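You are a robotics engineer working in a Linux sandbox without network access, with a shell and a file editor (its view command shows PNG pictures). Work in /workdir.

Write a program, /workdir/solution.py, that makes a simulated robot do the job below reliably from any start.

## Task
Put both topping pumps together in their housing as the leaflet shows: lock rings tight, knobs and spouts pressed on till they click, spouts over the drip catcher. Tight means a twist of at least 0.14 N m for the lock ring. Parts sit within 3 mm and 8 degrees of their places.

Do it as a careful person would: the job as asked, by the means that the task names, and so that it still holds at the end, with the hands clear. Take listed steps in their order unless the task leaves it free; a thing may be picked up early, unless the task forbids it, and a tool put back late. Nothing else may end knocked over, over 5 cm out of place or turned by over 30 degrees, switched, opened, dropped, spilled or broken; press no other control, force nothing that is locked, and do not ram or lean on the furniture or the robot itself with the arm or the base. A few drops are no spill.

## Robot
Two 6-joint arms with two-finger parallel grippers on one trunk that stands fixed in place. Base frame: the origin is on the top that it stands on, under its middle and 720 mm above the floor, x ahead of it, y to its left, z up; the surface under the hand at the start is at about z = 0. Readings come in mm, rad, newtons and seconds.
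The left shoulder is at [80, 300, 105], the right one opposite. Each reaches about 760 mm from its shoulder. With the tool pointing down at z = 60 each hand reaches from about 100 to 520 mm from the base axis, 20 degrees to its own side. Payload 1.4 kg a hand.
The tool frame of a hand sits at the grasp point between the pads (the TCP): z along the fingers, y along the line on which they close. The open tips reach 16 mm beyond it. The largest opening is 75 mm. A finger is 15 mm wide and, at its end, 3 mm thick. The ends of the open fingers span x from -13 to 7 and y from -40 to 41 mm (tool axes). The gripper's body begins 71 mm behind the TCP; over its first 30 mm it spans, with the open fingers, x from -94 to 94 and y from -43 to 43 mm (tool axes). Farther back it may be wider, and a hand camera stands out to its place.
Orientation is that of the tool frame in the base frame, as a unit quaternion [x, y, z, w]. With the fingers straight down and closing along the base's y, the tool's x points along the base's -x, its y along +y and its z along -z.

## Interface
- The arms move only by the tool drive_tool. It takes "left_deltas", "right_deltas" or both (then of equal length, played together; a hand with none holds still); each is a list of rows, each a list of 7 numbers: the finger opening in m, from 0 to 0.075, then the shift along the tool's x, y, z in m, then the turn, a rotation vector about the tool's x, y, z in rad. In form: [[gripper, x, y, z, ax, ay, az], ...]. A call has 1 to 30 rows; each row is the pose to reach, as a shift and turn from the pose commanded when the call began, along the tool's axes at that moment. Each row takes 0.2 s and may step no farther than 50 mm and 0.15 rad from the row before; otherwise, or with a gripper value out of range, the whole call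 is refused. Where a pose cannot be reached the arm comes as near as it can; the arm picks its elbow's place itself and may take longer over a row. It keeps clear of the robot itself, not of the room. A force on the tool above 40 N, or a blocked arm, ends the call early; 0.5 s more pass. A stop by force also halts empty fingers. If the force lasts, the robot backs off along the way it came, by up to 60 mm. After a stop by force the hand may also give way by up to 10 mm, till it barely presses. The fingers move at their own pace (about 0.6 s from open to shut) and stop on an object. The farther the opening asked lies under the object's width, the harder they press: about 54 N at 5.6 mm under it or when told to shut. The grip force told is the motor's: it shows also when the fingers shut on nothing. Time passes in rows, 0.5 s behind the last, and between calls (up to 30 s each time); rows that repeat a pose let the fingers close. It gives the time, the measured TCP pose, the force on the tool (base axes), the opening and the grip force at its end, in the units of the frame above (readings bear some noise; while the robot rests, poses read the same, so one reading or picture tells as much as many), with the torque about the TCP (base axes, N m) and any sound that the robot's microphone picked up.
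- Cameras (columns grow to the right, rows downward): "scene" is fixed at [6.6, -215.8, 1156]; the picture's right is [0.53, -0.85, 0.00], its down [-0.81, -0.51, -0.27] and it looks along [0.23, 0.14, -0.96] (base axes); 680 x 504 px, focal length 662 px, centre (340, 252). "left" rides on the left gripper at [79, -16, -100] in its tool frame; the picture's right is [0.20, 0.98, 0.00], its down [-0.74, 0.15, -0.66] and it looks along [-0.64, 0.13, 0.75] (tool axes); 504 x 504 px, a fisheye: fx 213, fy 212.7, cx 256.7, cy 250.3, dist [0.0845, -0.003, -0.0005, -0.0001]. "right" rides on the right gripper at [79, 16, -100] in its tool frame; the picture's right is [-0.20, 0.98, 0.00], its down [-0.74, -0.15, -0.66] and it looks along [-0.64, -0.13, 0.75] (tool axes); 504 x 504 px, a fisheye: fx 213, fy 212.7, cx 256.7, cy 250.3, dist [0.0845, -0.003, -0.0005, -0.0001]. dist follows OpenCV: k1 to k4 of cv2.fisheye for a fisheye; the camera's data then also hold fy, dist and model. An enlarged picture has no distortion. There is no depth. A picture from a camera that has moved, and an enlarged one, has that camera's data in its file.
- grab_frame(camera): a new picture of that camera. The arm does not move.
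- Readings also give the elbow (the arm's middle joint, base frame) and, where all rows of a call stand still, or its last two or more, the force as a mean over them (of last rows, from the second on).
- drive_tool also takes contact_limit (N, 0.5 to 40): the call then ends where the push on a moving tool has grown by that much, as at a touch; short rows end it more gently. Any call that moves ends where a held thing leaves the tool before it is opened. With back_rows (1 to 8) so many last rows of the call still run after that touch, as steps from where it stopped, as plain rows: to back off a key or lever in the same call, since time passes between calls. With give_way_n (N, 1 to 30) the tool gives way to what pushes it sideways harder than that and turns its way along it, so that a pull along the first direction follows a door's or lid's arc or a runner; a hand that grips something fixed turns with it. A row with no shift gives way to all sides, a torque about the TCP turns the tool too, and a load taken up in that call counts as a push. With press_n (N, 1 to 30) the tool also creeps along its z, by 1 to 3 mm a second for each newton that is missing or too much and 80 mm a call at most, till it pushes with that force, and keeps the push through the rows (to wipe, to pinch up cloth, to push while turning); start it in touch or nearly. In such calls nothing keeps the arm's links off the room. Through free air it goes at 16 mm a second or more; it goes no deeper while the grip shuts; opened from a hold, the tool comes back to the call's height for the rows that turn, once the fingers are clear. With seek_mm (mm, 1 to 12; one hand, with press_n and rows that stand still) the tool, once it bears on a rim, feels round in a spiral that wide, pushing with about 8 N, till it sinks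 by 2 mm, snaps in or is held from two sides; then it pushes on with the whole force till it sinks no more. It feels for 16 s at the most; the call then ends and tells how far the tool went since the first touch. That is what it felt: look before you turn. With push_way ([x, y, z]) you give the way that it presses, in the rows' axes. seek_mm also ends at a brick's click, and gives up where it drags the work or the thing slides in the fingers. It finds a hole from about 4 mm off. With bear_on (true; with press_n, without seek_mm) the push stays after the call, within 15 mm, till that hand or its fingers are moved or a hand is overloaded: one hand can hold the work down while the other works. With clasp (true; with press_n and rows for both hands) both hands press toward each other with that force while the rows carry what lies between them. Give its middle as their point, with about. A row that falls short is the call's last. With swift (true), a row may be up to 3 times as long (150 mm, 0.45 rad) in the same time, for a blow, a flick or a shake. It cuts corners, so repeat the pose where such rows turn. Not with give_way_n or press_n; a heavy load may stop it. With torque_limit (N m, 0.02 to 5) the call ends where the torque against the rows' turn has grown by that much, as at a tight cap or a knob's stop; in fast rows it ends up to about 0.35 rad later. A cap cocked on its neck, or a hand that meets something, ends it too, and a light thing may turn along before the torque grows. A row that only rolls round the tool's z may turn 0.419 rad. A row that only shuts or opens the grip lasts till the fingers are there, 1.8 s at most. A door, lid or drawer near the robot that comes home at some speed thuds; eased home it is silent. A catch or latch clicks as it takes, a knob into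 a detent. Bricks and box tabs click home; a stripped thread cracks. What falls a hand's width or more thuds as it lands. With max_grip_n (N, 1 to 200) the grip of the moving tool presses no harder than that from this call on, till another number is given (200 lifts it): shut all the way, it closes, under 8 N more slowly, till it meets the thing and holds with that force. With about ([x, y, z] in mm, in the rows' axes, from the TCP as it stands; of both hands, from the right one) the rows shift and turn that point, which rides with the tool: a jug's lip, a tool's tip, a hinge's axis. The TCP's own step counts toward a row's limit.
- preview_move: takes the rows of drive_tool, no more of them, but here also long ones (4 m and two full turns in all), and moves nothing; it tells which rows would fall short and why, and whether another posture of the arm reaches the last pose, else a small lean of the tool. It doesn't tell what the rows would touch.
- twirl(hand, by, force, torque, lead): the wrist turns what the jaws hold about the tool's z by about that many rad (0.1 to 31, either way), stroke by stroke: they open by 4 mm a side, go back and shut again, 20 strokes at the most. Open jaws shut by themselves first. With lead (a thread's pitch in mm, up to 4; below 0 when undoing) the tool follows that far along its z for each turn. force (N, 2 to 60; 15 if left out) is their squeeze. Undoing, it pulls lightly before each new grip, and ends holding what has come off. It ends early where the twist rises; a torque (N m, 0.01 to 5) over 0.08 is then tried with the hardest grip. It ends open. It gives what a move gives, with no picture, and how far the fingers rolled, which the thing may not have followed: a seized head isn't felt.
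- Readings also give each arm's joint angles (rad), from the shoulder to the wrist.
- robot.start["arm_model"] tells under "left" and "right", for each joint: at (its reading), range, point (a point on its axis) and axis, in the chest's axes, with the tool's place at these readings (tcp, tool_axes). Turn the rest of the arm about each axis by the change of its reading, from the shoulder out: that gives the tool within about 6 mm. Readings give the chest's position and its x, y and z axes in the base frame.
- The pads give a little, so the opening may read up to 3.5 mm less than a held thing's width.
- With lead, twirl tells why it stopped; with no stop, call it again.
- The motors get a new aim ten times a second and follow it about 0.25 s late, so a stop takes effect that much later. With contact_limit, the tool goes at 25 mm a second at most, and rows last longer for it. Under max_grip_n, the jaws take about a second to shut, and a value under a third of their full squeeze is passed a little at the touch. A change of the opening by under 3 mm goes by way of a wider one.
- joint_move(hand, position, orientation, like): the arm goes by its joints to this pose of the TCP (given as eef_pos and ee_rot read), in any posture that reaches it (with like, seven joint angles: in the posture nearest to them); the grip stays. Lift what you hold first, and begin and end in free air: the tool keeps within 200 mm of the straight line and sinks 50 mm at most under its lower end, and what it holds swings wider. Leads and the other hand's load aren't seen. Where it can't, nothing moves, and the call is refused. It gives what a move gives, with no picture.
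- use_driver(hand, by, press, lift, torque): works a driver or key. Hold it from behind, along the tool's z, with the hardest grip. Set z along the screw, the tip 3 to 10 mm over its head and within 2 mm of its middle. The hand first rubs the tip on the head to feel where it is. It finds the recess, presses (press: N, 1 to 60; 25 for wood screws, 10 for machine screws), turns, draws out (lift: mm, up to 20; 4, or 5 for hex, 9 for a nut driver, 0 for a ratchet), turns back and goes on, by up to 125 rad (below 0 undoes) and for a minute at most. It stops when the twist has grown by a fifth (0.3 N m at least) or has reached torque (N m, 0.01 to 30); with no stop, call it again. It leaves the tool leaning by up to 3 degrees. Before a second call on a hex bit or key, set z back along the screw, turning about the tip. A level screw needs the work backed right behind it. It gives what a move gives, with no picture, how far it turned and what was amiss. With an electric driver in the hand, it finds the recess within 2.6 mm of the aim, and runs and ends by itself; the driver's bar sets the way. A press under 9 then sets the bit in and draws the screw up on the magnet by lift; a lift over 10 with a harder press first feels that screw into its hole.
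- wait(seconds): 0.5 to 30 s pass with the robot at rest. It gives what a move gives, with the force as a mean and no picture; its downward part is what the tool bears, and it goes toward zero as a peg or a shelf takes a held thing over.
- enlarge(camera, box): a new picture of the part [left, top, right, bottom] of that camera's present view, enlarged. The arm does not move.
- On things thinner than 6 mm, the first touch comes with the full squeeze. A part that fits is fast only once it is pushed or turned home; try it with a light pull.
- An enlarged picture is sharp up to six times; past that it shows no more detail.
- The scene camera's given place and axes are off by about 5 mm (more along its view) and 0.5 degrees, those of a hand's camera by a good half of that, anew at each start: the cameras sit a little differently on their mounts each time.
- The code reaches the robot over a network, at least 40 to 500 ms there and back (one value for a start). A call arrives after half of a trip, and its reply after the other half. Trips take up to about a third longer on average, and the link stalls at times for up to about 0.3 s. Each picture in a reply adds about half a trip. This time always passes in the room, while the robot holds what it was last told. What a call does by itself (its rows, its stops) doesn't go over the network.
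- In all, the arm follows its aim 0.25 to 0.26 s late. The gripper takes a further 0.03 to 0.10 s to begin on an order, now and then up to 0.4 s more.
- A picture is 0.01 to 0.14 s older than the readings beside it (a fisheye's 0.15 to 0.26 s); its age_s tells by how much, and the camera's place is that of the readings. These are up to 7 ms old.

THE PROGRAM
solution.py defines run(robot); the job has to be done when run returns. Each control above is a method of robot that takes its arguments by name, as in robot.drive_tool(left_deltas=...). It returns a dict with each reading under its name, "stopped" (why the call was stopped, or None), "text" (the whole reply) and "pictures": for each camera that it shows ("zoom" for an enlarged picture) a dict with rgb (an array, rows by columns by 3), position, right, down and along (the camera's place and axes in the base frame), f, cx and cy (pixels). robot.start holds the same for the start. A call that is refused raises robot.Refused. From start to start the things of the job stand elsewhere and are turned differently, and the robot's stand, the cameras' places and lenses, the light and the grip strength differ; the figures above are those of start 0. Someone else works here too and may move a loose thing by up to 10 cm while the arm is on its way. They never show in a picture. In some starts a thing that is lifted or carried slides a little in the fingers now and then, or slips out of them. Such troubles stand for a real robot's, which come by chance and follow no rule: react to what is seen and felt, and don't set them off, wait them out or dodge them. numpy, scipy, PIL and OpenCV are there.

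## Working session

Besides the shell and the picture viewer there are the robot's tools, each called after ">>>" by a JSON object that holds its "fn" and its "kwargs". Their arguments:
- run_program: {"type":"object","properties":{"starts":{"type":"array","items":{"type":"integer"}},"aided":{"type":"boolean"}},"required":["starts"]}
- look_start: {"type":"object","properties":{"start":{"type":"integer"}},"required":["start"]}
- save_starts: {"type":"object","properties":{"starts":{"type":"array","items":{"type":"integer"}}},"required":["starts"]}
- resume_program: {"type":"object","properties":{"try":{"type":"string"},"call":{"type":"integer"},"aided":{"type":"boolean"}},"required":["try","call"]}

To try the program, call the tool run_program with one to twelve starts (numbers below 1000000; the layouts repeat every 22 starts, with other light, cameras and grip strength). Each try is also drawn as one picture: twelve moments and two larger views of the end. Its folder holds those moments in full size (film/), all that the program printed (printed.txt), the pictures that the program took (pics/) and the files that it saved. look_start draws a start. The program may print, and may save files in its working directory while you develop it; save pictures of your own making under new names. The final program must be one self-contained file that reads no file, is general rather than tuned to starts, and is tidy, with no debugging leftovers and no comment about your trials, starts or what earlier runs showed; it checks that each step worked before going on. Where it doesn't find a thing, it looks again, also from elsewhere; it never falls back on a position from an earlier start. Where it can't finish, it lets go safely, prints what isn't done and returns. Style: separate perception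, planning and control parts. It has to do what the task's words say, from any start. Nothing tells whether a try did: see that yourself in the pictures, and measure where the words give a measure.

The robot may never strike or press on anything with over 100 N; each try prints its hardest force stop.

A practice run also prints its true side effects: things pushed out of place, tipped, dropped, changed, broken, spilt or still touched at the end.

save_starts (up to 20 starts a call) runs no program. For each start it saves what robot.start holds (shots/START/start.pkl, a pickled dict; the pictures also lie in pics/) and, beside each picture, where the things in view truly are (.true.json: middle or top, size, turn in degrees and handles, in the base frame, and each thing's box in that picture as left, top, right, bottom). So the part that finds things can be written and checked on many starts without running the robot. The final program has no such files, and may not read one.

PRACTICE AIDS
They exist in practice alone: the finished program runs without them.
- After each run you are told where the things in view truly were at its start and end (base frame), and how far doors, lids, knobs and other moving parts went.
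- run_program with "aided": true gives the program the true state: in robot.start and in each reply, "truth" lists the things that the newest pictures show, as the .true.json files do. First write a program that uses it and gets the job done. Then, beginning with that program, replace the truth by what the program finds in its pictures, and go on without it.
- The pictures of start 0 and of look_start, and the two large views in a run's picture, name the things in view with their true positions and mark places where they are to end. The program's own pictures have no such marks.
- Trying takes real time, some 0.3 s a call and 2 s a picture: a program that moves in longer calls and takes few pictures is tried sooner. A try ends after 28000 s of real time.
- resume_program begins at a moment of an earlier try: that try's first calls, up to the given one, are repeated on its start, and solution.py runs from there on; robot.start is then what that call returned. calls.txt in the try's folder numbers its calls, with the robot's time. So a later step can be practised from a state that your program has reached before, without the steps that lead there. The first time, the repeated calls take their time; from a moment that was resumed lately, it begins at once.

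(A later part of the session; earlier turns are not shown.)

```bash
cd /workdir; cat src/2_planning.py | head -c 29500
```

```text
# ======================================================================================================
# PLANNING
# ======================================================================================================

# The arm as balls (x, y, z, radius). Those far from the fingertips are swollen, as their place is less sure.
FINGER = np.array([(x, y, z, r) for z, y, r, xs in [
    (14, 1.5, 2.5, (-4.5, 4.5)), (6, 2, 3, (-12, -4, 4.5)), (-3, 2.7, 4, (-19, -8, 4)), (-13, 4, 6, (-27, -12, 3)),
    (-25, 6, 8.5, (-36, -17, 1)), (-38, 9, 12, (-49, -25, -1)), (-54, 12, 16, (-60, -32, -4)), (-58, 12, 16, (-85,))]
    for x in xs])
PALM = np.array([(x, y, -78, 19) for x in (-82, -56, -31, -6) for y in (-31, 0, 31)] + [(-82, 0, -98, 23)]
                + [(-44, 0, z, 36) for z in (-110, -140, -170)])
CAMERA = np.array([(86, 17, -108, 26), (55, 13, -113, 18), (28, 10, -116, 18), (2, 7, -119, 18)])
LIMBS = {3: np.array([(-45, 0, 74, 39), (-80, 0, 74, 41), (-45, 0, 30, 42), (0, 0, 0, 46)]),
         2: np.array([(-60, 0, z, 42) for z in (200, 160, 120, 80)] + [(-55, 0, 25, 58), (0, 0, 0, 60)]),
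         1: np.array([(0, 0, z, 44) for z in (205, 160, 115, 70)])}
LIMB_BALLS = sum(len(balls) for balls in LIMBS.values())
# The stand and the arms' feet, with the berth that the robot insists on.
STAND = np.array([post(53, 0, 35), post(48, 35, 105), post(28, 105, 250, x=-12), post(44, 250, 700, x=-35)]
                 + [solid for y in (-300, 300) for solid in (block(14, 106, y - 113, y + 113, 0, 60, 40),
                                                             post(57, 0, 160, 65, y))])
FOOT_PLATES = np.array([block(25, 95, y - 100, y + 100, -100, 100) for y in (-300, 300)])
POINTING_DOWN = turn(Y, PI)
STAND_OFF = 55.0   # the hand comes and leaves along its fingers for this far
BRUSH = 1.5        # the fingertips may brush what is under them
RING_WIDTH = 47.0
ARC_STEP = PI / 24


def opening_for(width):
    return np.minimum(width + 11, FULL_OPENING)


def moved_balls(pose, balls):
    centres = carry(pose, balls[..., :3])
    return np.concatenate([centres, np.broadcast_to(balls[..., 3:], centres.shape[:-1] + (1,))], -1)


def finger_balls(opening):
    finger = FINGER + np.multiply.outer(opening, [[0, 0.5, 0, 0]])
    return np.concatenate([finger, finger * [1, -1, 1, 1]], -2)


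def least_gap(balls, others):
    apart = np.sqrt(abs((balls[..., None, :3] ** 2).sum(-1) + (others[..., None, :, :3] ** 2).sum(-1)
                        - 2 * balls[..., :3] @ np.swapaxes(others[..., :3], -1, -2)))
    return (apart - balls[..., 3:] - others[..., None, :, 3]).min((-1, -2))


def swept_balls(hand, tool, openings, ways):
    """The hand at some openings, and at some distances on its way to a tool pose."""
    balls = np.vstack([*finger_balls(np.array(openings)), PALM, CAMERA * [1, MIRROR[hand], 1, 1]])
    return moved_balls(tool @ shift(z=-np.array(ways)), balls).reshape(-1, 4)


@cache
def outline_balls(kind):
    """Small balls on a thing's outline, to keep it clear while it is carried."""
    rims = SHAPES[kind].hull.reshape(-1, 2, 16, 3)[:, :, ::2]
    rims = np.concatenate([rims + (np.roll(rims, 1, 2) - rims) * t for t in np.arange(6) / 6], 2)
    points = np.concatenate([rims[:, 0] + (rims[:, 1] - rims[:, 0]) * t for t in (0, 1, 0.5, 0.25, 0.75)]).reshape(-1, 3)
    kept = points[:1]
    for point in points:
        if norm(kept - point, axis=1).min() > 5 + SHAPES[kind].radius / 4:
            kept = np.vstack([kept, point])
    return np.c_[kept, np.full(len(kept), 2.0)]


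def shortest_way(lengths, clear, checks):
    """The nodes on a short way from node 0 to node 1, or None. An edge is checked only when a best way uses it."""
    parents, queue = {}, [(0.0, 0.0, 0, 0)]
    while queue and checks and 1 not in parents:
        _, so_far, node, parent = heapq.heappop(queue)
        if node in parents:
            continue
        checks -= 1
        if node == 0 or clear(parent, node):
            parents[node] = parent
            for after in set(range(len(lengths))) - set(parents):
                way = so_far + lengths[node, after]
                heapq.heappush(queue, (way + 1.5 * lengths[after, 1] - 9 * (after == 1), way, after, node))
    if 1 not in parents:
        return None
    order = [1]
    while order[0]:
        order.insert(0, parents[order[0]])
    return order


class Space:
    """The room that one arm has: among the things, the robot's stand and the other arm."""
    FAR = 40.0

    def __init__(self, world, hand, other_postures=(), without=(), daring=0.0):
        self.hand, self.model, self.daring = hand, world.cameras[hand], daring
        self.bodies = [(np.eye(4), STAND[i:j] - daring * (np.arange(7) > 2)) for i, j in ((0, 4), (4, 6), (6, 8))]
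        self.bodies += [(inv(thing.pose), thing.shape.solids) for thing in world.things
                        if not thing.hand and thing not in without]
        for joints in other_postures:
            load = next((thing for thing in world.things if thing.hand == OTHER[hand]), None)
            balls = Space(world, OTHER[hand]).balls(joints, FULL_OPENING, load)
            self.bodies.append((np.eye(4), np.array([post(r + 5, z - r - 5, z + r + 5, x, y) for x, y, z, r in balls
                                                     if not 2.5 < r < 16])))

    def balls(self, joints, opening, load=None):
        links = self.model.links(joints)
        groups = [finger_balls(opening), CAMERA * [1, MIRROR[self.hand], 1, 1], PALM]
        if load is not None:
            groups.insert(0, moved_balls(load.in_hand, outline_balls(load.kind)))
        return np.concatenate([moved_balls(links[-1], balls) for balls in groups]
                              + [moved_balls(links[i], balls) for i, balls in LIMBS.items()], -2)

    def gaps(self, balls):
        """For each ball the gap to the nearest obstacle but the table, up to FAR."""
        flat = balls.reshape(-1, 4)
        gap = np.full(len(flat), self.FAR)
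        for to_body, solids in self.bodies:
            low, high = (solids[:, :3] - solids[:, 3:6]).min(0), (solids[:, :3] + solids[:, 3:6]).max(0)
            points = to_body[:3, :3] @ flat[:, :3].T + to_body[:3, 3:]
            near = np.flatnonzero(np.maximum(low[:, None] - points, points - high[:, None]).max(0) < flat[:, 3] + gap)
            gap[near] = np.minimum(gap[near], solid_distance(points.T[near], solids) - flat[near, 3])
        return gap.reshape(balls.shape[:-1])

    def clearances(self, joints, opening, load=None):
        """For each row of joint angles the least gap at the fingertips and the load, and that of all the rest."""
        balls = self.balls(joints, opening, load)
        small = balls[:, :-2, 3] < 5
        balls[:, :-2, Z] += BRUSH * small
        gap = np.minimum(self.gaps(balls[:, :-2]), balls[:, :-2, Z] - balls[:, :-2, 3])
        from_itself = least_gap(balls[:, :-LIMB_BALLS], balls[:, -8:]) + 5
        return np.where(small, gap, self.FAR).min(1), np.minimum(np.where(small, self.FAR, gap).min(1), from_itself)

    def clearance(self, joints, opening, load=None):
        return np.minimum(*self.clearances(joints, opening, load))

    def roomiest_opening(self, tool, width):
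        """The opening with which the fingers, on their way to a tool pose, keep farthest from everything."""
        openings = opening_for(width + np.arange(0, 17, 4))
        tools = tool @ shift(z=-np.arange(0, STAND_OFF, 12))
        balls = moved_balls(tools[:, None], finger_balls(openings))
        gaps = np.minimum(self.gaps(balls), balls[..., Z] - balls[..., 3] + 2)
        return float(openings[np.argmin(np.exp(-gaps / 2).sum((0, 2)) - 1e-6 * openings)])

    def rate(self, stages, openings):
        """The cost of each candidate, inf where it fails. Each stage holds one tool pose for each candidate."""
        strain, solutions = np.zeros(len(openings)), []
        for tools in stages:
            alive = np.flatnonzero(np.isfinite(strain))
            joints = np.zeros((len(strain), 6))
            joints[alive] = found = self.model.solve(tools[alive])
            room = np.nan_to_num(np.minimum(found[:, 2] - 0.45, 1.3 - abs(found[:, 4]))) / 2
            room = np.minimum(room, joint_room(self.hand, found))
            solutions.append(joints)
            room[abs(joints - solutions[0])[alive].max(1) > 1.2] = 0
            strain[alive] = np.maximum(strain[alive], np.where(room > 0.04, 3 * np.exp(-room.clip(0) / 0.08), np.inf))
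        gaps = np.full((2, len(strain)), self.FAR)
        for joints in solutions:
            alive = np.flatnonzero(np.isfinite(strain) & (gaps.min(0) > -self.daring))
            if len(alive):
                gaps[:, alive] = np.minimum(gaps[:, alive], self.clearances(joints[alive], openings[alive]))
        crowding = 2 * np.exp(-gaps.clip(-10) / [[1.5], [5]]).sum(0)
        return np.where(gaps.min(0) > -self.daring, strain + crowding, np.inf)

    def access(self, poses, grasps, rise, stand_off):
        """For each grasp the cost of reaching a part at the best of some poses that look alike, and that pose."""
        tools = (poses @ grasps["pose"][:, None]).reshape(-1, 4, 4)
        tips = carry(tools, finger_balls(grasps["width"].repeat(len(poses)))[:, [0, 1, len(FINGER), len(FINGER) + 1], :3])
        hopeful = (tools[:, Z, Z] < 0.2) & (tips[..., Z].min(1) > 2.5 - BRUSH)
        hopeful[hopeful] = joint_room(self.hand, solve_joints(self.hand, tools[hopeful])) > -0.08
        cost = np.full(len(tools), np.inf)
        tools, openings = tools[hopeful], opening_for(grasps["width"]).repeat(len(poses))[hopeful]
        stages = [tools, shift(z=rise) @ tools, tools @ shift(z=-stand_off), tools @ shift(z=-stand_off / 2),
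                  shift(z=rise / 2) @ tools]
        low_camera = (1 - tools[:, Z, :3] @ (CAMERA[0, :3] * [1, 0, 1]) / 75).clip(0)
        cost[hopeful] = self.rate(stages, openings) + 0.8 * (PI - lean(tools)) ** 2 + 1.5 * low_camera
        cost = cost.reshape(len(grasps), len(poses))
        return cost.min(1), cost.argmin(1)

    def path(self, start, goal, opening, load, random):
        """Joint angles to pass from start to goal, by a wide berth if there is one; or None."""
        ends = np.array([start, goal])
        end_gaps, tools = self.clearance(ends, opening, load), self.model.links(ends)[-1]
        retreats = [shift(z=up) @ tools @ shift(z=-back)
                    for up, back in ((0, 40), (40, 0), (30, 30), (0, 90), (90, 0), (70, 70))]

        def clear(i, j):
            reach = self.balls(np.linspace(nodes[i], nodes[j], 5), opening, load)
            length = norm(np.diff(reach, axis=0), axis=-1).sum(0).max()
            t = np.linspace(0, 1, int(length / 14) + 3)
            needed = np.full(len(t), berth)
            for node, way in ((i, t), (j, 1 - t)):
                if node < 2:
                    needed = np.minimum(needed, min(end_gaps[node] - 1.5, 0.8 * end_gaps[node]) + flare * length * way)
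            return (self.clearance(nodes[i] + np.outer(t, nodes[j] - nodes[i]), opening, load) > needed).all()

        for count, spread, berth, flare in ((60, 0.25, 25, 0.25), (150, 0.5, 20, 0.15), (300, 0.9, 14, 0.04)):
            t = random.uniform(-0.3, 1.3, (count, 1)).clip(0, 1)
            vias = start + t * (goal - start) + random.normal(0, spread, (count, 6)) * random.random((count, 1))
            vias[:, 1] -= random.uniform(0, 2 * spread, count)
            sidesteps = [shift(*way) @ tools for way in random.uniform([-110, -110, 0], [110, 110, 60], (count // 12, 3))]
            vias = np.vstack([self.model.solve(np.vstack(retreats + sidesteps)), vias])
            vias = vias.clip(*(JOINT_RANGE[self.hand] + [[0.06], [-0.06]]))
            vias = vias[self.at_ease(vias) & (abs(solve_joints(self.hand, tool_pose(self.hand, vias)) - vias).max(1) < 1e-3)]
            nodes = np.vstack([ends, vias[self.clearance(vias, opening, load) > berth]])
            order = shortest_way(norm((nodes[:, None] - nodes) * [1.3, 1.3, 1.1, 1, 1, 1], axis=-1) + 0.15, clear, 2 * count)
            if order:
                return nodes[order]
        return None

    def at_ease(self, joints):
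        return (joint_room(self.hand, joints) > 0.05) & (joints[:, 2] > 0.5) & (abs(joints[:, 4]) < 1.2)

    def viewpoints(self, point, distances, random, count=8000):
        """Joint angles from which the hand's camera sees a point past the fingers, and the camera's places."""
        ways = (turn(Z, random.uniform(-PI, PI, count)) @ turn(Y, PI - np.arccos(random.uniform(0.2, 1, count)))
                @ turn(Z, random.uniform(-PI, PI, count)))
        cameras = (shift(*point) @ ways @ shift(z=-random.uniform(*distances, count))
                   @ turn(Y, random.uniform(-0.5, 0.5, count)) @ turn(X, -random.uniform(0.3, 0.65, count)))
        cameras = cameras[self.at_ease(solve_joints(self.hand, cameras @ inv(self.model.mount)))][:400]
        joints = self.model.solve(cameras @ inv(self.model.mount))
        good = self.at_ease(joints)
        good[good] = self.clearance(joints[good], FULL_OPENING) > 28
        return joints[good], cameras[good, :3, 3]

    def sight(self, cameras, point):
        """For each camera's place, how free its line of sight to the point is: the least gap, as an angle."""
        ways = np.arange(30, 400, 12)
        spots = point + unit(cameras - point)[:, None] * ways[:, None]
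        return (self.gaps(np.concatenate([spots, 0 * spots[..., :1]], -1)) / ways.clip(0, 130)).min(1)


@dataclass
class Handling:
    """How a kind of part is gripped."""
    grips: list      # each: poses in the part (the fingers close along y and may tilt about it), width, cost
    backs: tuple     # how far the TCP may stay behind such a point
    squeeze: float   # N
    weight: float    # N
    holder: tuple = None   # where it stands on the right board for a new grip, and how deep
    topples: bool = False  # it can't be stood on the table


def round_about(point, count):
    return shift(*point) @ turn(Z, np.arange(count) * 2 * PI / count)


ACROSS = turn(Z, PI / 2)
KNOB = Handling([(shift(z=18), 36, 0), (shift(z=5), 18, 0.5)], (0, 4, 8, 11), 50, 0.2)
HANDLING = {
    "jar": Handling([(shift(0, y, 86) @ ACROSS, 58, abs(y) / 40) for y in (-30, 0, 30)]
                    + [(round_about((28, y, 88), 2) @ ACROSS, 2.2, 1.5 + abs(y) / 40) for y in (-25, 0, 25)]
                    + [(round_about((0, 54, 88), 2), 2.2, 2.5)], (0,), 50, 0.8),
    "body": Handling([(round_about((0, 0, 104), 16), 33.5, 0)]
                     + [(round_about((0, y, 89), 2) @ ACROSS, 62, 1.5) for y in (-45, -14, 20)]
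                     + [(round_about((0, 0, z), 8), 33.5, 1) for z in (20, 62)],
                     (1, 6), 50, 2.0, holder=(-48, 91, 8, 22), topples=True),
    "ball": Handling([(shift(z=8), 16, 0)], (9, 10.5, 12, 13.3), 20, 0.15),
    "spring": Handling([(shift(z=z), 23.5, (58 - z) / 30) for z in (58, 45)], (0, 7, 11), 20, 0.1),
    "plunger": Handling([(shift(z=z), 10, (70 - z) / 30) for z in (70, 55, 30)] + [(shift(z=6), 25, 1.5)],
                        (0, 9, 11.5, 13.5), 35, 0.4),
    "ring": Handling([(shift(z=9), 46, 0)], (4, 7, 10, 13), 35, 0.2),
    "brown knob": KNOB,
    "red knob": KNOB,
    "spout": Handling([(round_about((0, 0, 18), 24), 17, 0), (round_about((0, 0, 34), 12), 12, 0.5)]
                      + [(shift(0, -18, 48.3) @ turn(Y, roll) @ round_about((0, 0, 0), 2) @ ACROSS, 12, 0.3 + 2.5 * roll ** 2)
                         for roll in (0, 0.25, -0.25, 0.5, -0.5, 0.8, -0.8, 1.6, -1.6)]
                      + [(shift(0, -44, 48.3) @ turn(Y, roll) @ round_about((0, 0, 0), 2) @ ACROSS, 12, 7)
                         for roll in (1.6, -1.6)],
                      (2, 9, 11, 12.5), 54, 0.5, holder=(88, -48, 10, 10)),
    "catcher": Handling([(shift(x, y, 12) @ ACROSS, 40.4 - 6.4 * (abs(x) > 70), abs(x) / 70)
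                         for x in (-73, -38, 0, 38, 73) for y in (-13, -6, 0, 6, 13)]
                        + [(shift(x, 0, 12), 52, abs(x) / 70) for x in (-78, -40, 0, 40, 78)]
                        + [(shift(x, y, 13), 2, 0.8 + abs(x) / 50) for x in (-80, -46, -9, 9, 46, 80) for y in (-25, 25)],
                        (8, 11), 50, 1.0),
}
GRASP = np.dtype([("pose", float, (4, 4)), ("width", float), ("cost", float)])


@cache
def grasps_for(kind):
    """All tool poses, in the part's frame, at which only the pads meet it."""
    handling, found = HANDLING[kind], []
    tilts = np.radians([0, 10, 20, 30, 38, 45, 52, 60, 75, 90, 105, 120, 128, 135, 142, 150, 165, 180])
    tilts = np.zeros(1) if kind == "ball" else np.r_[tilts, -tilts[1:-1]]
    for frames, width, cost in handling.grips:
        balls = np.vstack([finger_balls(width + 9), PALM, CAMERA * [1, 0, 1, 1.2]])
        balls = np.vstack([balls - (0, 0, way, 0) for way in (0, 12, 25, 40)])
        for back in handling.backs:
            for tool in (frames.reshape(-1, 1, 4, 4) @ turn(Y, tilts) @ POINTING_DOWN @ shift(z=-back)).reshape(-1, 4, 4):
                if (solid_distance(carry(tool, balls[:, :3]), SHAPES[kind].solids) > balls[:, 3]).all():
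                    found.append((tool, width, cost + (back / 13) ** 3))
    return np.array(found, GRASP)


@cache
def alike(kind):
    """The turns that leave a part looking the same."""
    shape = SHAPES[kind]
    turns = round_about((0, 0, 0), shape.symmetry or 24)
    tilts = {"ball": np.radians([0, -12, 12, -25, 25, -37, 37, -50]), "spring": np.array([0, PI])}.get(kind, np.zeros(1))
    middle = shift(z=shape.middle[Z])
    return (turns[:, None] @ middle @ turn(Y, tilts) @ inv(middle)).reshape(-1, 4, 4)


@dataclass(eq=False)
class Place:
    """Where a part is let go: on the table, on the thing that it is fitted to, or in the other hand."""
    offset: np.ndarray
    rise: float = LIFT   # it comes straight down from this far above
    base: Thing = None
    cost: float = 0.0
    next_grasp: np.void = None   # with which the other hand takes it

    @property
    def pose(self):
        return self.base.pose @ self.offset if self.base else self.offset

    @property
    def mouth(self):
        """Where the part first meets what it goes onto."""
        return self.pose[:3, 3] + (self.base.shape.hull[:, Z].max() - self.offset[Z, 3] if self.base else LIFT) * UP


@dataclass
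class Move:
    """One hand takes a part and lets go of it at a place."""
    part: Thing
    hand: str
    grasp: np.void
    start_turn: np.ndarray   # which of the poses that look alike is meant, where it lies
    place: Place
    end_turn: np.ndarray     # and at the place

    @property
    def take(self):
        return self.part.pose @ self.start_turn @ self.grasp["pose"]

    @property
    def give(self):
        return self.place.pose @ self.end_turn @ (inv(self.part.in_hand) if self.part.hand else self.grasp["pose"])


class Route:
    """The ways to bring one part to one of its places, with stopovers for a new grip where need be."""
    MOVE_COST, HAND_OVER_COST = 4.0, 3.0

    def __init__(self, world, part, places, daring):
        self.world, self.part, self.goals = world, part, len(places)
        self.spaces = [Space(world, hand, without=[part], daring=daring) for hand in HANDS]
        self.grasps = grasps_for(part.kind)
        if part.hand:
            self.grasps = np.append(self.grasps, np.array([(inv(part.in_hand), part.width, 0)], GRASP))
        self.places, self.costs, self.turns = [], [], []
        for place in [Place(part.pose, part.lift), *places, *part.stopovers, *self.holders()]:
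            self.add(place)
        if part.hand:
            self.costs[0][:], self.turns[0][:] = np.inf, 0
            self.costs[0][HANDS.index(part.hand), -1] = 0
        for pose in part.failed_grasps:
            apart = to_step(inv(pose) @ self.grasps["pose"]) / [8, 8, 8, 0.4, 0.4, 0.4]
            for place, costs in zip(self.places, self.costs):
                if place.base or (place is self.places[0] and not part.hand):
                    costs += 3 * np.exp(-(apart ** 2).sum(1))

    def holders(self):
        """The free holders on the boards, in which the part stands upright for a new grip."""
        holder = HANDLING[self.part.kind].holder
        for kind, side in (("left board", -1), ("right board", 1)) if holder else ():
            for board in self.world.all(kind):
                space = Space(self.world, "left", without=[self.part, board])
                for offset in round_about((side * holder[X], holder[Y], holder[Z]), 8):
                    if space.gaps(moved_balls(board.pose @ offset, outline_balls(self.part.kind))).min() > 6:
                        yield Place(offset, holder[3] + 11, board, 0.5 + (offset[X, X] < 0.9))

    def add(self, place, useful=None):
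        costs, turns = np.full((2, len(self.grasps)), np.inf), np.zeros((2, len(self.grasps)), int)
        stand_off = STAND_OFF / (2 if 0 < len(self.places) <= self.goals else 1)
        for i, space in enumerate(self.spaces):
            some = slice(None) if useful is None else useful[i]
            costs[i, some], turns[i, some] = space.access(place.pose @ alike(self.part.kind), self.grasps[some],
                                                          place.rise, stand_off)
        self.places.append(place)
        self.costs.append(costs + place.cost + self.grasps["cost"] / 2)
        self.turns.append(turns)

    def add_set_downs(self, count, random, all_grasps):
        """Adds free spots on the table or a board; unless all_grasps, only for the grasps of the two ends."""
        useful = None if all_grasps else np.isfinite(self.costs[:1 + self.goals]).any(0)
        shape, space = self.part.shape, self.spaces[0]
        centre = np.median([thing.middle[Y] for thing in self.world.things if thing.shape.flat])
        for _ in range(150 * count):
            up = shape.rests[random.integers(len(shape.rests)) * (random.random() < 0.7)]
            laid_down = up[Z] < min(self.part.pose[Z, Z] - 0.6, shape.rests[0, Z])
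            if up[Z] > 0.9 if HANDLING[self.part.kind].topples else laid_down:
                continue
            spot = random.uniform([110, -150], [500, 150]) + [0, random.choice([0, 0, centre, self.part.middle[Y]])]
            pose = shift(*spot) @ turn(Z, random.uniform(-PI, PI)) @ levelling(up) @ shift(*-shape.middle)
            hull = carry(pose, shape.hull)
            foot = hull[hull[:, Z] < hull[:, Z].min() + 12]
            floor = self.world.floor(np.vstack([foot + (x, y, 0) for x in (-10, 10) for y in (-10, 10)]))
            pose = shift(z=floor[0] - hull[:, Z].min()) @ pose
            outline = moved_balls(pose, outline_balls(self.part.kind))
            outline[:, Z] = outline[:, Z].clip(floor[0] + 16)
            if np.ptp(floor) == 0 and floor[0] < 20 and abs(spot[Y] - centre) < 430 and space.gaps(outline).min() > 13:
                self.add(Place(pose, cost=1.5 * (shape.symmetry == 0 and abs(up[Z]) < 0.5) + 3 * laid_down), useful)
                count -= 1
            if not count:
                break

    def add_hand_overs(self, giver, random):
        """Adds places where one hand, with a grasp of the start, passes the part to the other, with one of a goal."""
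        ends, pairs = [self.costs[0][giver], np.min(self.costs[1:1 + self.goals], axis=0)[1 - giver]], []
        for chance in np.linspace(0.3, 1.5, 40) if np.isfinite(ends).any(1).all() else ():
            picks = np.argmin(ends - chance * random.gumbel(size=np.shape(ends)), axis=1)
            grasps = self.grasps[picks]
            grasps["pose"][1] = random.choice(alike(self.part.kind)) @ grasps["pose"][1]
            swept = [[swept_balls(HANDS[hand], grasp["pose"], grasp["width"] + np.array([0, 12, 24]), ways)
                      for ways in ([0], [0, 20, 40])] for hand, grasp in zip((giver, 1 - giver), grasps)]
            gap = min(least_gap(swept[0][0], swept[1][1]), least_gap(swept[0][1], swept[1][0]))
            if gap > 5:
                crowding = 8 * np.exp(-gap / 6)
                pairs.append((ends[0][picks[0]] + ends[1][picks[1]] + crowding, crowding, picks, grasps))
        for _, crowding, picks, grasps in sorted(pairs, key=lambda pair: pair[0])[:3]:
            pose, cost = self.meeting([self.spaces[giver], self.spaces[1 - giver]], grasps, random)
            self.places.append(Place(pose, 0.0, next_grasp=grasps[1]))
            self.costs.append(np.full_like(self.costs[0], np.inf))
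            self.costs[-1][[giver, 1 - giver], picks] = (self.HAND_OVER_COST + cost + crowding + grasps["cost"]) / 2
            self.turns.append(0 * self.turns[0])

    def meeting(self, spaces, grasps, random, count=2000):
        """A pose of the part in the air at which two hands can have these grasps, and its cost."""
        poses = rigid(Rotation.random(count, random).as_matrix(), random.uniform([200, -130, 130], [450, 130, 380], (count, 3)))
        for space, grasp in zip(spaces, grasps):
            poses = poses[space.at_ease(solve_joints(space.hand, poses @ grasp["pose"]))]
        if not len(poses := poses[:30]):
            return np.eye(4), np.inf
        cost, arms = np.zeros(len(poses)), []
        for space, grasp in zip(spaces, grasps):
            tools = poses @ grasp["pose"]
            cost += 3 * space.rate([tools, tools @ shift(z=-STAND_OFF)], np.full(len(poses), FULL_OPENING))
            cost += 0.5 * (1 + (tools @ space.model.mount)[:, Z, Z])   # the cameras take their bearings from the table
            arms.append(space.balls(space.model.solve(tools), FULL_OPENING))
        room = np.min([least_gap(arms[0], arms[1][:, -LIMB_BALLS:]), least_gap(arms[1], arms[0][:, -LIMB_BALLS:]),
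                       spaces[0].gaps(moved_balls(poses, outline_balls(self.part.kind))).min(1)], axis=0)
        cost[room < 30] = np.inf
        return poses[cost.argmin()], cost.min()

    def best(self):
        """For each goal the cost of the cheapest way there, and the places on that way."""
        costs = np.array(self.costs).reshape(len(self.costs), -1)
        edges = np.array([(row + costs).min(1) for row in costs]) + self.MOVE_COST
        edges[1:1 + self.goals] = np.inf
        total, ways = edges[0], [[i] for i in range(len(edges))]
        for _ in range(3):
            through = total[:, None] + edges
            ways = [ways[via] + [i] if through[via, i] < total[i] else ways[i] for i, via in enumerate(through.argmin(0))]
            total = np.minimum(total, through.min(0))
        return total[1:1 + self.goals], ways[1:1 + self.goals]

    def first_move(self, way):
        index, later = way[0], [self.places[i] for i in way[1:-1]]
        self.part.stopovers = tuple(place for place in later if place.next_grasp is None)
        hand, grasp = np.unravel_index(np.argmin(self.costs[0] + self.costs[index]), self.costs[0].shape)
        start, end = alike(self.part.kind)[[self.turns[0][hand, grasp], self.turns[index][hand, grasp]]]
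        return Move(self.part, HANDS[hand], self.grasps[grasp], start, self.places[index], end)


def plan_move(world, parts, places, random):
    """The first move of the cheapest way to bring one of the parts to one of the places, or None.

    The berth round the hand is cut down only as far as there is no other way."""
    for daring in (0, 2, 4, 7):
        routes = [Route(world, part, places, daring) for part in parts]
        hopeful = [route for route in routes if np.isfinite(route.costs[0]).any()]
        for effort, good_enough in enumerate((12, 15, 17, 20, 24, 28, 34, 60)):
            for route in hopeful * (effort > 0):
                route.add_set_downs(10, random, all_grasps=effort > 3)
                for giver in range(len(HANDS)):
                    route.add_hand_overs(giver, random)
            totals, ways = zip(*[route.best() for route in routes])
            totals = np.array(totals)
            left_over = totals[::-1, ::-1].clip(0, 16) if totals.shape == (2, 2) else 0
            part, place = np.unravel_index(np.argmin(1.1 * totals + left_over), totals.shape)
            if totals[part, place] < good_enough:
                return routes[part].first_move(ways[part][place])
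    return None


def plan_touch_up(world, part, place, daring):
    """A move that sets a part right where it sits, or None."""
    route = Route(world, part, [place], daring)
    return route.first_move([1]) if np.isfinite(route.costs[0] + route.costs[1]).any() else None


def slide_clear(part):
    """The shift that draws a part away from the arms' foot plates, on which it could catch."""
    hull = carry(part.pose, part.shape.hull)
    hull = hull[hull[:, Z] < max(25, hull[:, Z].min() + 1)]
    slides = 14 * round_about((0, 0, 0), 8)[:, :3, X] * (solid_distance(hull, FOOT_PLATES).min() < 3)
    return shift(*max(slides, key=lambda slide: solid_distance(hull + slide, FOOT_PLATES).min()))


def plan_set_down(world, part, random, daring):
    """A move that puts the held part down anywhere safe, or None."""
    route = Route(world, part, [], daring)
    route.add_set_downs(40, random, all_grasps=False)
    costs = [np.inf] + [(route.costs[0] + costs).min() for costs in route.costs[1:]]
    return route.first_move([np.argmin(costs)]) if np.isfinite(min(costs)) else None


def plan_stroke(world, ring, daring):
    """A long, clear, clockwise turn of a ring: the hand, its poses about the ring, and at which one it can enter."""
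    found, count = [], round(2 * PI / ARC_STEP)
    for hand in HANDS:
        space = Space(world, hand, without=[r
```

```bash
cd /workdir; cat src/2_planning.py | tail -c +29400; grep -n "spout\|catcher" src/0_models.py | head -20; cat harness.py | head -120
```

```text
t = [], round(2 * PI / ARC_STEP)
    for hand in HANDS:
        space = Space(world, hand, without=[ring], daring=daring)
        for tilt in np.radians([0, 8, 16, 24, 32, -8, -16, -24]):
            grasps = turn(Z, -np.arange(count) * ARC_STEP) @ shift(z=9) @ turn(Y, tilt) @ POINTING_DOWN @ shift(z=-5)
            tools, openings = ring.pose @ grasps, np.full(count, opening_for(RING_WIDTH))
            clear = np.isfinite(space.rate([tools], openings))
            entry = space.rate([tools, tools @ shift(z=-STAND_OFF), tools @ shift(z=-STAND_OFF / 2)], openings)
            for first in np.flatnonzero(clear & ~np.roll(clear, 1)):
                arc = (first + np.arange(np.argmin(np.roll(clear, -first)))) % count
                worth = (min(len(arc), 22) - 2) * (1 - abs(tilt)) * (1 if np.isfinite(entry[arc].min()) else 0.3)
                found.append((worth, hand, grasps[arc], entry[arc].argmin()))
    return max(found, key=lambda stroke: stroke[0])[1:] if found else None


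def plan_looks(world, postures, hands, point, random):
    """Hands and their postures, the best first, for seeing a point freely and from a new side."""
    before, choices = [unit(view.pose[:3, 3] - point) for view in world.views if view.covers(point)], []
    for hand in hands:
        space = Space(world, hand, [postures[OTHER[hand]]])
        joints, cameras = space.viewpoints(point, (190, 330), random)
        ways = unit(cameras - point)
        cost = (np.max([ways @ way for way in before + [0 * UP]], axis=0) + 2 * (0.55 - ways[:, Z]).clip(0)
                - 5 * space.sight(cameras, point).clip(-0.3, 0.15) + 0.05 * norm(joints - postures[hand], axis=1))
        choices += [(cost[i], hand, joints[i]) for i in np.argsort(cost)[:3]]
    return [choice[1:] for choice in sorted(choices, key=lambda choice: choice[0])]


def plan_watch(world, hand, now, worker_postures, point, random):
    """Postures, the best first, in which the idle hand is out of the way and sees a point from the side.

    The last of the worker's postures is the one that it has when it is watched."""
    space, worker = Space(world, hand, worker_postures), world.cameras[OTHER[hand]]
    joints, cameras = space.viewpoints(point, (200, 520), random)
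    camera_now = space.model.links(now)[-1] @ space.model.mount
    aim = unit(carry(inv(camera_now), point[None]))[0]
    if aim[Y] < -0.2 and aim[Z] > 0.68 and space.clearance(now[None], FULL_OPENING)[0] > 25:
        joints, cameras = np.vstack([joints, now]), np.vstack([cameras, camera_now[:3, 3]])
    ways = unit(cameras - point)
    workers_way = unit((worker.links(worker_postures[-1])[-1] @ worker.mount)[:3, 3] - point)
    free = Space(world, hand, worker_postures[-1:]).sight(cameras, point)
    effort = norm(joints - now, axis=1)
    cost = (norm(cameras - point, axis=1) / 300 + 3 * (ways @ workers_way) ** 2 + 4 * (ways[:, Z] - 0.5) ** 2
            - 6 * free.clip(-0.4, 0.25) + 0.25 * effort + 0.8 * (effort > 0)
            - space.clearance(joints, FULL_OPENING) / 25)
    return joints[np.argsort(cost)[:4]]
202:         "lid back", "jar rim", "jar foot", "catcher corner", "outer corner", "inner corner", "tray corner",
203:         "brown label", "red label", "board corner", "cup", "ball seat", "spring peg", "plunger seat", "spout seat",
204:         "spout rest", "step 1", "step 4", "step 7", "step 10", "plan view", "fingertip"]
237:               ("plunger seat", 26, -112, 18, 13), ("spout seat", 88, -48, 10, 20), ("spout rest", 88, -110, 13, 43)]
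274:    "spout": Shape(2, [("stub", (0, 0, 0)), ("collar", (0, 0, 17.6)), ("first bend", (0, 0, 48.3)),
278:    "catcher": Shape(1, corners("catcher corner", 88.3, (-24.3, 24.3), 19), tub(90, 26, 19, 2), symmetry=2),
"dev harness: logs, checkpoints. cfg.json: until (kind or 'survey'), resume (checkpoint path), extra (module with go(job,W))"
import sys,os,time,pickle,json,traceback,io,shutil,numpy as np
import sol
from sol import *
np.set_printoptions(suppress=True,linewidth=200,precision=1)
NAME={'housing':'pump housing','catcher':'drip catcher','jar':'pump jar','body':'pump body','ball':'valve ball','spring':'return spring','plunger':'plunger','ring':'lock ring','brown knob':'pump knob','red knob':'pump knob','spout':'spout'}
LOG=None;DEPTH=0;W=None;JOB=None
def log(*a): print(f'{W.n:4d} {W.t:6.1f}'+' '*DEPTH,*a,file=LOG,flush=True)
def slim(r):
    r=dict(r);r['pictures']={k:dict(p,rgb=cv2.imencode('.png',np.asarray(p['rgb']))[1].tobytes()) for k,p in r.get('pictures',{}).items()};return r
class Wrap:
    def __init__(s,robot,start=None,n=0):
        s._r=robot;s.Refused=robot.Refused;s.start=start or robot.start;s.n=n;s.t=0;s.f=open('calls.pkl','wb');s.truth=robot.start.get('truth') or []
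        pickle.dump((n,'start',{},s.start),s.f)
    def __getattr__(s,name):
        def call(**kw):
            try: r=getattr(s._r,name)(**kw)
            except s.Refused as e: log('REFUSED',name,e);raise
            s.n+=1;s.t=r.get('time_s',s.t);pickle.dump((s.n,name,kw,slim(r)),s.f);s.f.flush()
            s.truth=r.get('truth') or []
            if name not in('grab_frame','enlarge'):
                for h in HANDS:
                    if h+'_deltas' in kw or kw.get('hand')==h:
                        o={k:v for k,v in kw.items() if 'deltas' not in k}
                        snd=[l for l in r['text'].split('\n') if not l.startswith(('left_','right_','left joints allow','right joints allow','time_s','chest','truth')) and l.strip()]
                        log('.',h[0],len(kw.get(h+'_deltas',[])),o or '',np.array(r[h+'_eef_pos']),'F',np.array(r.get(h+'_mean force',r[h+'_ft_force'])),'T',r[h+'_ft_torque'],'w',r[h+'_width'],r['stopped'] or '',' | '.join(snd)[:300])
            return r
        return call
def true_of(t):
    c=[u for u in W.truth if u['name']==NAME.get(t.kind)]
    if c:
        u=min(c,key=lambda u:norm(u['centre']-t.middle))
        if norm(u['centre']-t.middle)<60: return u
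def gauge(world):
    "planar motion that takes truth into the world frame"
    P=[(t.middle,np.array(u['centre'])) for t in world.things if not t.hand and t.kind!='spout' for u in [true_of(t)] if u]
    if len(P)<3: return np.eye(4)
    a,b=map(np.array,zip(*P));w=np.ones(len(a))
    for k in range(8):
        ma,mb=w@a/w.sum(),w@b/w.sum();A,B=a-ma,b-mb
        G=shift(*ma[:2])@turn(Z,np.arctan2(w@(B[:,0]*A[:,1]-B[:,1]*A[:,0]),w@(A*B)[:,:2].sum(1)))@shift(*-mb[:2])
        w=1/(1+(norm(carry(G,b)-a,axis=1)/2)**2)
    return G
def errors(world,least=0):
    G=gauge(world);out=[]
    for t in world.things:
        u=true_of(t)
        if u:
            e=t.middle-carry(G,np.array([u['centre']]))[0];d=np.degrees(lean(t.pose))
            if t.hand or norm(e)>least: out.append(f"{'*'*bool(t.hand)}{t.kind} {e} {d:.0f}/{u['tilt']}")
        elif not least or t.hand: out.append(f"{t.kind} @{t.middle.round()} {np.degrees(lean(t.pose)):.0f}")
    return '; '.join(out)
def show(a):
    if isinstance(a,Move): return f"<{a.part.kind} {a.hand} from {a.part.middle.round()} to {a.place.pose[:3,3].round()} w{a.grasp['width']} g{a.grasp['pose'][:3,3]} gz{a.grasp['pose'][:3,2]} tilt {180-np.degrees(lean(a.take)):.0f}/{180-np.degrees(lean(a.give)):.0f}>"
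    if isinstance(a,(Thing,Step)): return a.kind
    if isinstance(a,np.ndarray): return str(a[:3,3] if a.shape==(4,4) else a) if a.size<17 else '..'
    return str(a) if isinstance(a,(str,int,float,bool,np.number,np.bool_)) else '_'
class Saver(pickle.Pickler):
    def persistent_id(s,o):
        if isinstance(o,Wrap): return 'robot'
        if isinstance(o,Detector): return 'det'
        if isinstance(o,np.ndarray) and o.dtype==np.uint8 and o.ndim==3: return o.shape
class Loader(pickle.Unpickler):
    def persistent_load(s,k): return W if k=='robot' else Detector() if k=='det' else np.broadcast_to(np.uint8(0),k)
def load(path): Assembly.setbacks=0;return Loader(open(path,'rb')).load()
def checkpoint(job): Saver(open(f'ck{W.n}.pkl','wb')).dump(job)
def trace(cls,name,before=None,after=None):
    f=getattr(cls,name,None)
    if not f: return
    def g(self,*a,**k):
        global DEPTH
        if before: before(self)
        log(name,*map(show,a));DEPTH+=1;t0=time.process_time()
        try: r=f(self,*a,**k)
        except Setback as e:
            if not getattr(e,'told',0): log('SETBACK',e);e.told=1
            raise
        finally: DEPTH-=1
        if after: after(self,r)
        if isinstance(r,(bool,np.bool_,float,str)) and r is not True: log('->',name,r)
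        return r
    setattr(cls,name,g)
def dump_view(world,v):
    pickle.dump(dict(call=v.call,cam=v.camera,pose=v.pose,n=sum(len(i) for i,j in v.matches.values()),opening=v.width,tools=v.tools,mount=world.cameras[v.camera].mount if v.camera!='scene' else None,
        things=[(t.kind,t.pose if t in world.things and t.since<=v.number and not t.hand else p,h,f) for t,p,h,f in v.snap]+[(t.kind,t.pose,None,t.fitted) for t in world.things if t.since<=v.number and all(t is not s[0] for s in v.snap)]),VF);VF.flush()
def instrument():
    for n in 'travel back_off inspect search post_watcher take let_go align set_down put_in insert check_seat recover clear_hands press_home stroke lower approach slip_in rub_in hand_over'.split()+CFG.get('trace',[]): trace(Assembly,n)
    def snap(s,views):
        for v in views: v.snap=[(t,t.pose,t.hand,t.fitted) for t in s.world.things]
        log('seen',[f'{v.camera[0]}{sum(len(i) for i,j in v.matches.values())}' for v in views],errors(s.world,3))
    trace(Assembly,'look',after=snap)
    def done(s,r):
        if 'leaflet' in s.world.missing() and CFG.get('hack'):
            m=np.mean([t.middle for t in s.world.things if 'board' in t.kind],0);t=Thing('leaflet',shift(m[0]+260,m[1])@turn(Z,-PI/2),s.world.count);s.world.things.append(t);s.world.memory=s.world.memory.extended([t])
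        log('survey',to_step(gauge(s.world))*[1,1,1,1e3,1e3,1e3],errors(s.world),'MISSING',s.world.missing());checkpoint(s)
        if CFG.get('until')=='survey': raise Stop
    trace(Assembly,'survey',after=done)
    trace(Assembly,'make_move',before=checkpoint);trace(Assembly,'tighten',before=checkpoint);trace(Assembly,'point_spout',before=checkpoint)
    for n in CFG.get('ck',[]): trace(Assembly,n,before=checkpoint)
    f=Assembly.persist
    def persist(s,kind,*a):
        if kind==CFG.get('until'): raise Stop
        try: return f(s,kind,*a)
        except Setback:
            if not CFG.get('skip') or kind=='hands': raise
            log('SETBACK GIVEUP',kind);print('GIVEUP',kind)
            if len(a)>1: return
            st=next(filter(s.open_sides,STEPS));gone=s.open_sides(st);dead={st.kind}
            for x in STEPS:
                if x.base in dead or x.kind=='ring' and 'plunger' in dead: dead.add(x.kind)
                if x.kind in dead: x.sides=tuple(y for y in x.sides if y not in gone)
    Assembly.persist=persist
    if 'steps' in CFG: STEPS[:]=[replace(s,sides=tuple(x for x in s.sides if x in CFG.get('sides',(-1,0,1)))) for s in STEPS if s.kind in CFG['steps']]
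    av=World.add_view
    def add_view(w,*a,**k):
        v=av(w,*a,**k);v.call=W.n;v.snap=[(t,t.pose,t.hand,t.fitted) for t in w.things if w.count>40];v.tools={h:(JOB.rig.joints(h),JOB.rig.width(h)) for h in HANDS};v.width=None if v.camera=='scene' else JOB.rig.width(v.camera);return v
    World.add_view=add_view
    rm=World.remember
    def remember(w,keep=0):
        for v in w.views[:len(w.views)-keep]*(len(w.views)>keep): dump_view(w,v)
```

```bash
cd /workdir; cat lg.py | head -30; for s in 111 117 131; do echo == $s; grep "SETBACK\|plan " runs/020_start$s/log.txt | grep -i "spout" | cut -c1-200 | head -30; done
```

```text
"lg.py RUN FROM TO [kinds]: condensed log"
import sys,re;from rl import rundir
a,b=int(sys.argv[2]),int(sys.argv[3]);kinds=sys.argv[4:];cur=''
for l in open(rundir(sys.argv[1])+'/log.txt'):
    m=re.match(r'\s*(\d+)\s+([\d.]+)(.*)',l)
    if not m:
        if a<=n<=b and not re.match(r'\s*[~^]+$',l): print(l.rstrip()[:150])
        continue
    n=int(m[1]);t=m[3].strip()
    if t.startswith('make_move'): cur=t[10:].split(' _')[0]
    if not a<=n<=b or t.startswith(('look','travel','post_w','back_off','make_move','recover')): continue
    if t.startswith('seen'):
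        h,r=t.split(']',1);t=h.replace("'",'').replace(',','')+'] '+'; '.join(x.strip() for x in r.split(';') if '*' in x or any(x.strip().startswith(k) for k in kinds+[cur]))
    if t.startswith(('take','put_in','align','check_seat','set_down','press_home','insert','lower','approach')): t=re.sub('<.*>','',t)
    if t.startswith('.') and 'T' not in kinds: t=re.sub(r' T \[.*?\]','',t)
    t=re.sub(r'stops so far: \d+|stopped in row \d+ .\w+ hand.:|; the commanded.*|.push_way.: \[.*?\]','',t)
    print(n,re.sub(r'\[ ','[',re.sub(' +',' ',t)))
== 111
 234  304.1  plan <spout left from [ 139. -155.    9.] to [247. -72. 169.] w17.0 g[10.6  0.  20.8] gz[-1.   0.  -0.3] tilt 20/75> 3.9s
 257  342.6  plan <spout right from [223. -88. 198.] to [302. -77. 117.] w11.0 g[ -0.9 -25.   51.8] gz[ 0.2  0.8 -0.6] tilt 42/53> 1.1s
 299  409.1  plan <spout left from [308. 309.   8.] to [179. -62.  12.] w17.0 g[12.1 -0.  14.8] gz[-1.   0.   0.3] tilt 11/9> 1.7s
 323  447.3  plan <spout right from [ 173. -100.    9.] to [ 299. -183.  117.] w17.0 g[10.5 -2.8 24.3] gz[-0.8  0.2 -0.5] tilt 39/60> 1.0s
 388  550.9  plan <spout right from [ 271. -183.  199.] to [ 300. -183.  117.] w15.3 g[13.  -3.7 25.2] gz[-0.8  0.2 -0.5] tilt 57/56> 1.0s
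 426  600.2  plan <spout right from [ 273. -180.  198.] to [ 300. -184.  117.] w15.3 g[12.5 -4.  26.9] gz[-0.8  0.3 -0.6] tilt 57/56> 1.0s
 455  628.7  plan <spout right from [ 269. -181.  201.] to [ 300. -184.  117.] w15.3 g[12.8 -4.  26.9] gz[-0.8  0.3 -0.6] tilt 56/54> 1.3s
 476  659.2  plan <spout right from [ 268. -178.  195.] to [ 300. -184.  117.] w15.3 g[12.8 -4.7 28.7] gz[-0.8  0.2 -0.6] tilt 58/54> 1.1s
 487  675.3  plan <spout right from [ 268. -179.  198.] to [430.  21. 160.] w15.3 g[12.9 -4.1 28.2] gz[-0.8  0.2 -0.6] tilt 59/44> 1.4s
 505  696.2 SETBACK GIVEUP spout
 510  698.2  SETBACK the spout wasn't seen well
 515  700.5  SETBACK the spout wasn't seen well
== 117
 239  320.4  plan <spout left from [199. 603.   8.] to [137. 605.  12.] w17.0 g[11.  0. 18.] gz[-1.  0. -0.] tilt 6/6> 4.9s
 258  353.7  plan <spout left from [129. 567.   8.] to [289. 234. 117.] w17.0 g[ 9.5  2.5 25.7] gz[-0.8 -0.2 -0.6] tilt 46/52> 3.5s
 295  401.2  plan <spout left from [318. 231. 202.] to [289. 233. 117.] w15.2 g[12.2  3.  23.4] gz[-0.7 -0.2 -0.6] tilt 51/51> 1.7s
 381  582.9  plan <spout left from [331. 233. 162.] to [290. 233. 117.] w15.2 g[12.1  2.3 23.8] gz[-0.8 -0.2 -0.6] tilt 58/52> 1.9s
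 469  786.0  plan <spout left from [319. 232. 162.] to [433. -53. 177.] w15.2 g[13.   2.3 23.2] gz[-0.8 -0.2 -0.6] tilt 58/39> 2.0s
 487  813.8  plan <spout right from [425. -80. 201.] to [293. 129. 117.] w10.6 g[ -5.4 -15.8  58.2] gz[ 0.5 -0.2 -0.9] tilt 84/30> 1.8s
 518  858.8  plan <spout right from [115. -85.   9.] to [202.   2. 236.] w17.0 g[ 8.7  0.  15.7] gz[-1.   0.   0.3] tilt 9/40> 2.5s
 540  892.9  plan <spout left from [163.  -2. 223.] to [290. 234. 117.] w10.4 g[  0.  -12.3  58.7] gz[-0.  -0.5 -0.9] tilt 68/30> 1.8s
 563  919.6  SETBACK the spout wasn't seen well
 568  922.1  SETBACK the spout wasn't seen well
 573  925.2  SETBACK the spout wasn't seen well
 578  927.8  SETBACK the spout wasn't seen well
 583  930.3  SETBACK the spout wasn't seen well
 588  932.9  SETBACK the spout wasn't seen well
 588  932.9 SETBACK GIVEUP spout
 651 1039.5  SETBACK the spout wasn't seen well
 659 1045.6  SETBACK the spout wasn't seen well
 663 1048.0  SETBACK the spout wasn't seen well
== 131
 223  350.5  plan <spout right from [182. -42.  12.] to [313. 115. 117.] w17.0 g[12.1 -0.  21.2] gz[-1.   0.  -0.3] tilt 7/75> 2.8s
 248  388.9  plan <spout left from [238. 400.  17.] to [97. 91. 12.] w12.0 g[-12.3 -41.8  47.9] gz[ 1.  -0.2  0. ] tilt 11/10> 2.0s
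 273  425.2  plan <spout left from [137.  79.   9.] to [312. 221. 117.] w17.0 g[-10.5  -2.8  24.3] gz[ 0.8  0.2 -0.5] tilt 38/60> 1.0s
 311  483.6  plan <spout left from [281. 216. 192.] to [312. 220. 117.] w15.3 g[-12.6  -2.8  28.4] gz[ 0.9  0.2 -0.4] tilt 69/65> 1.0s
```

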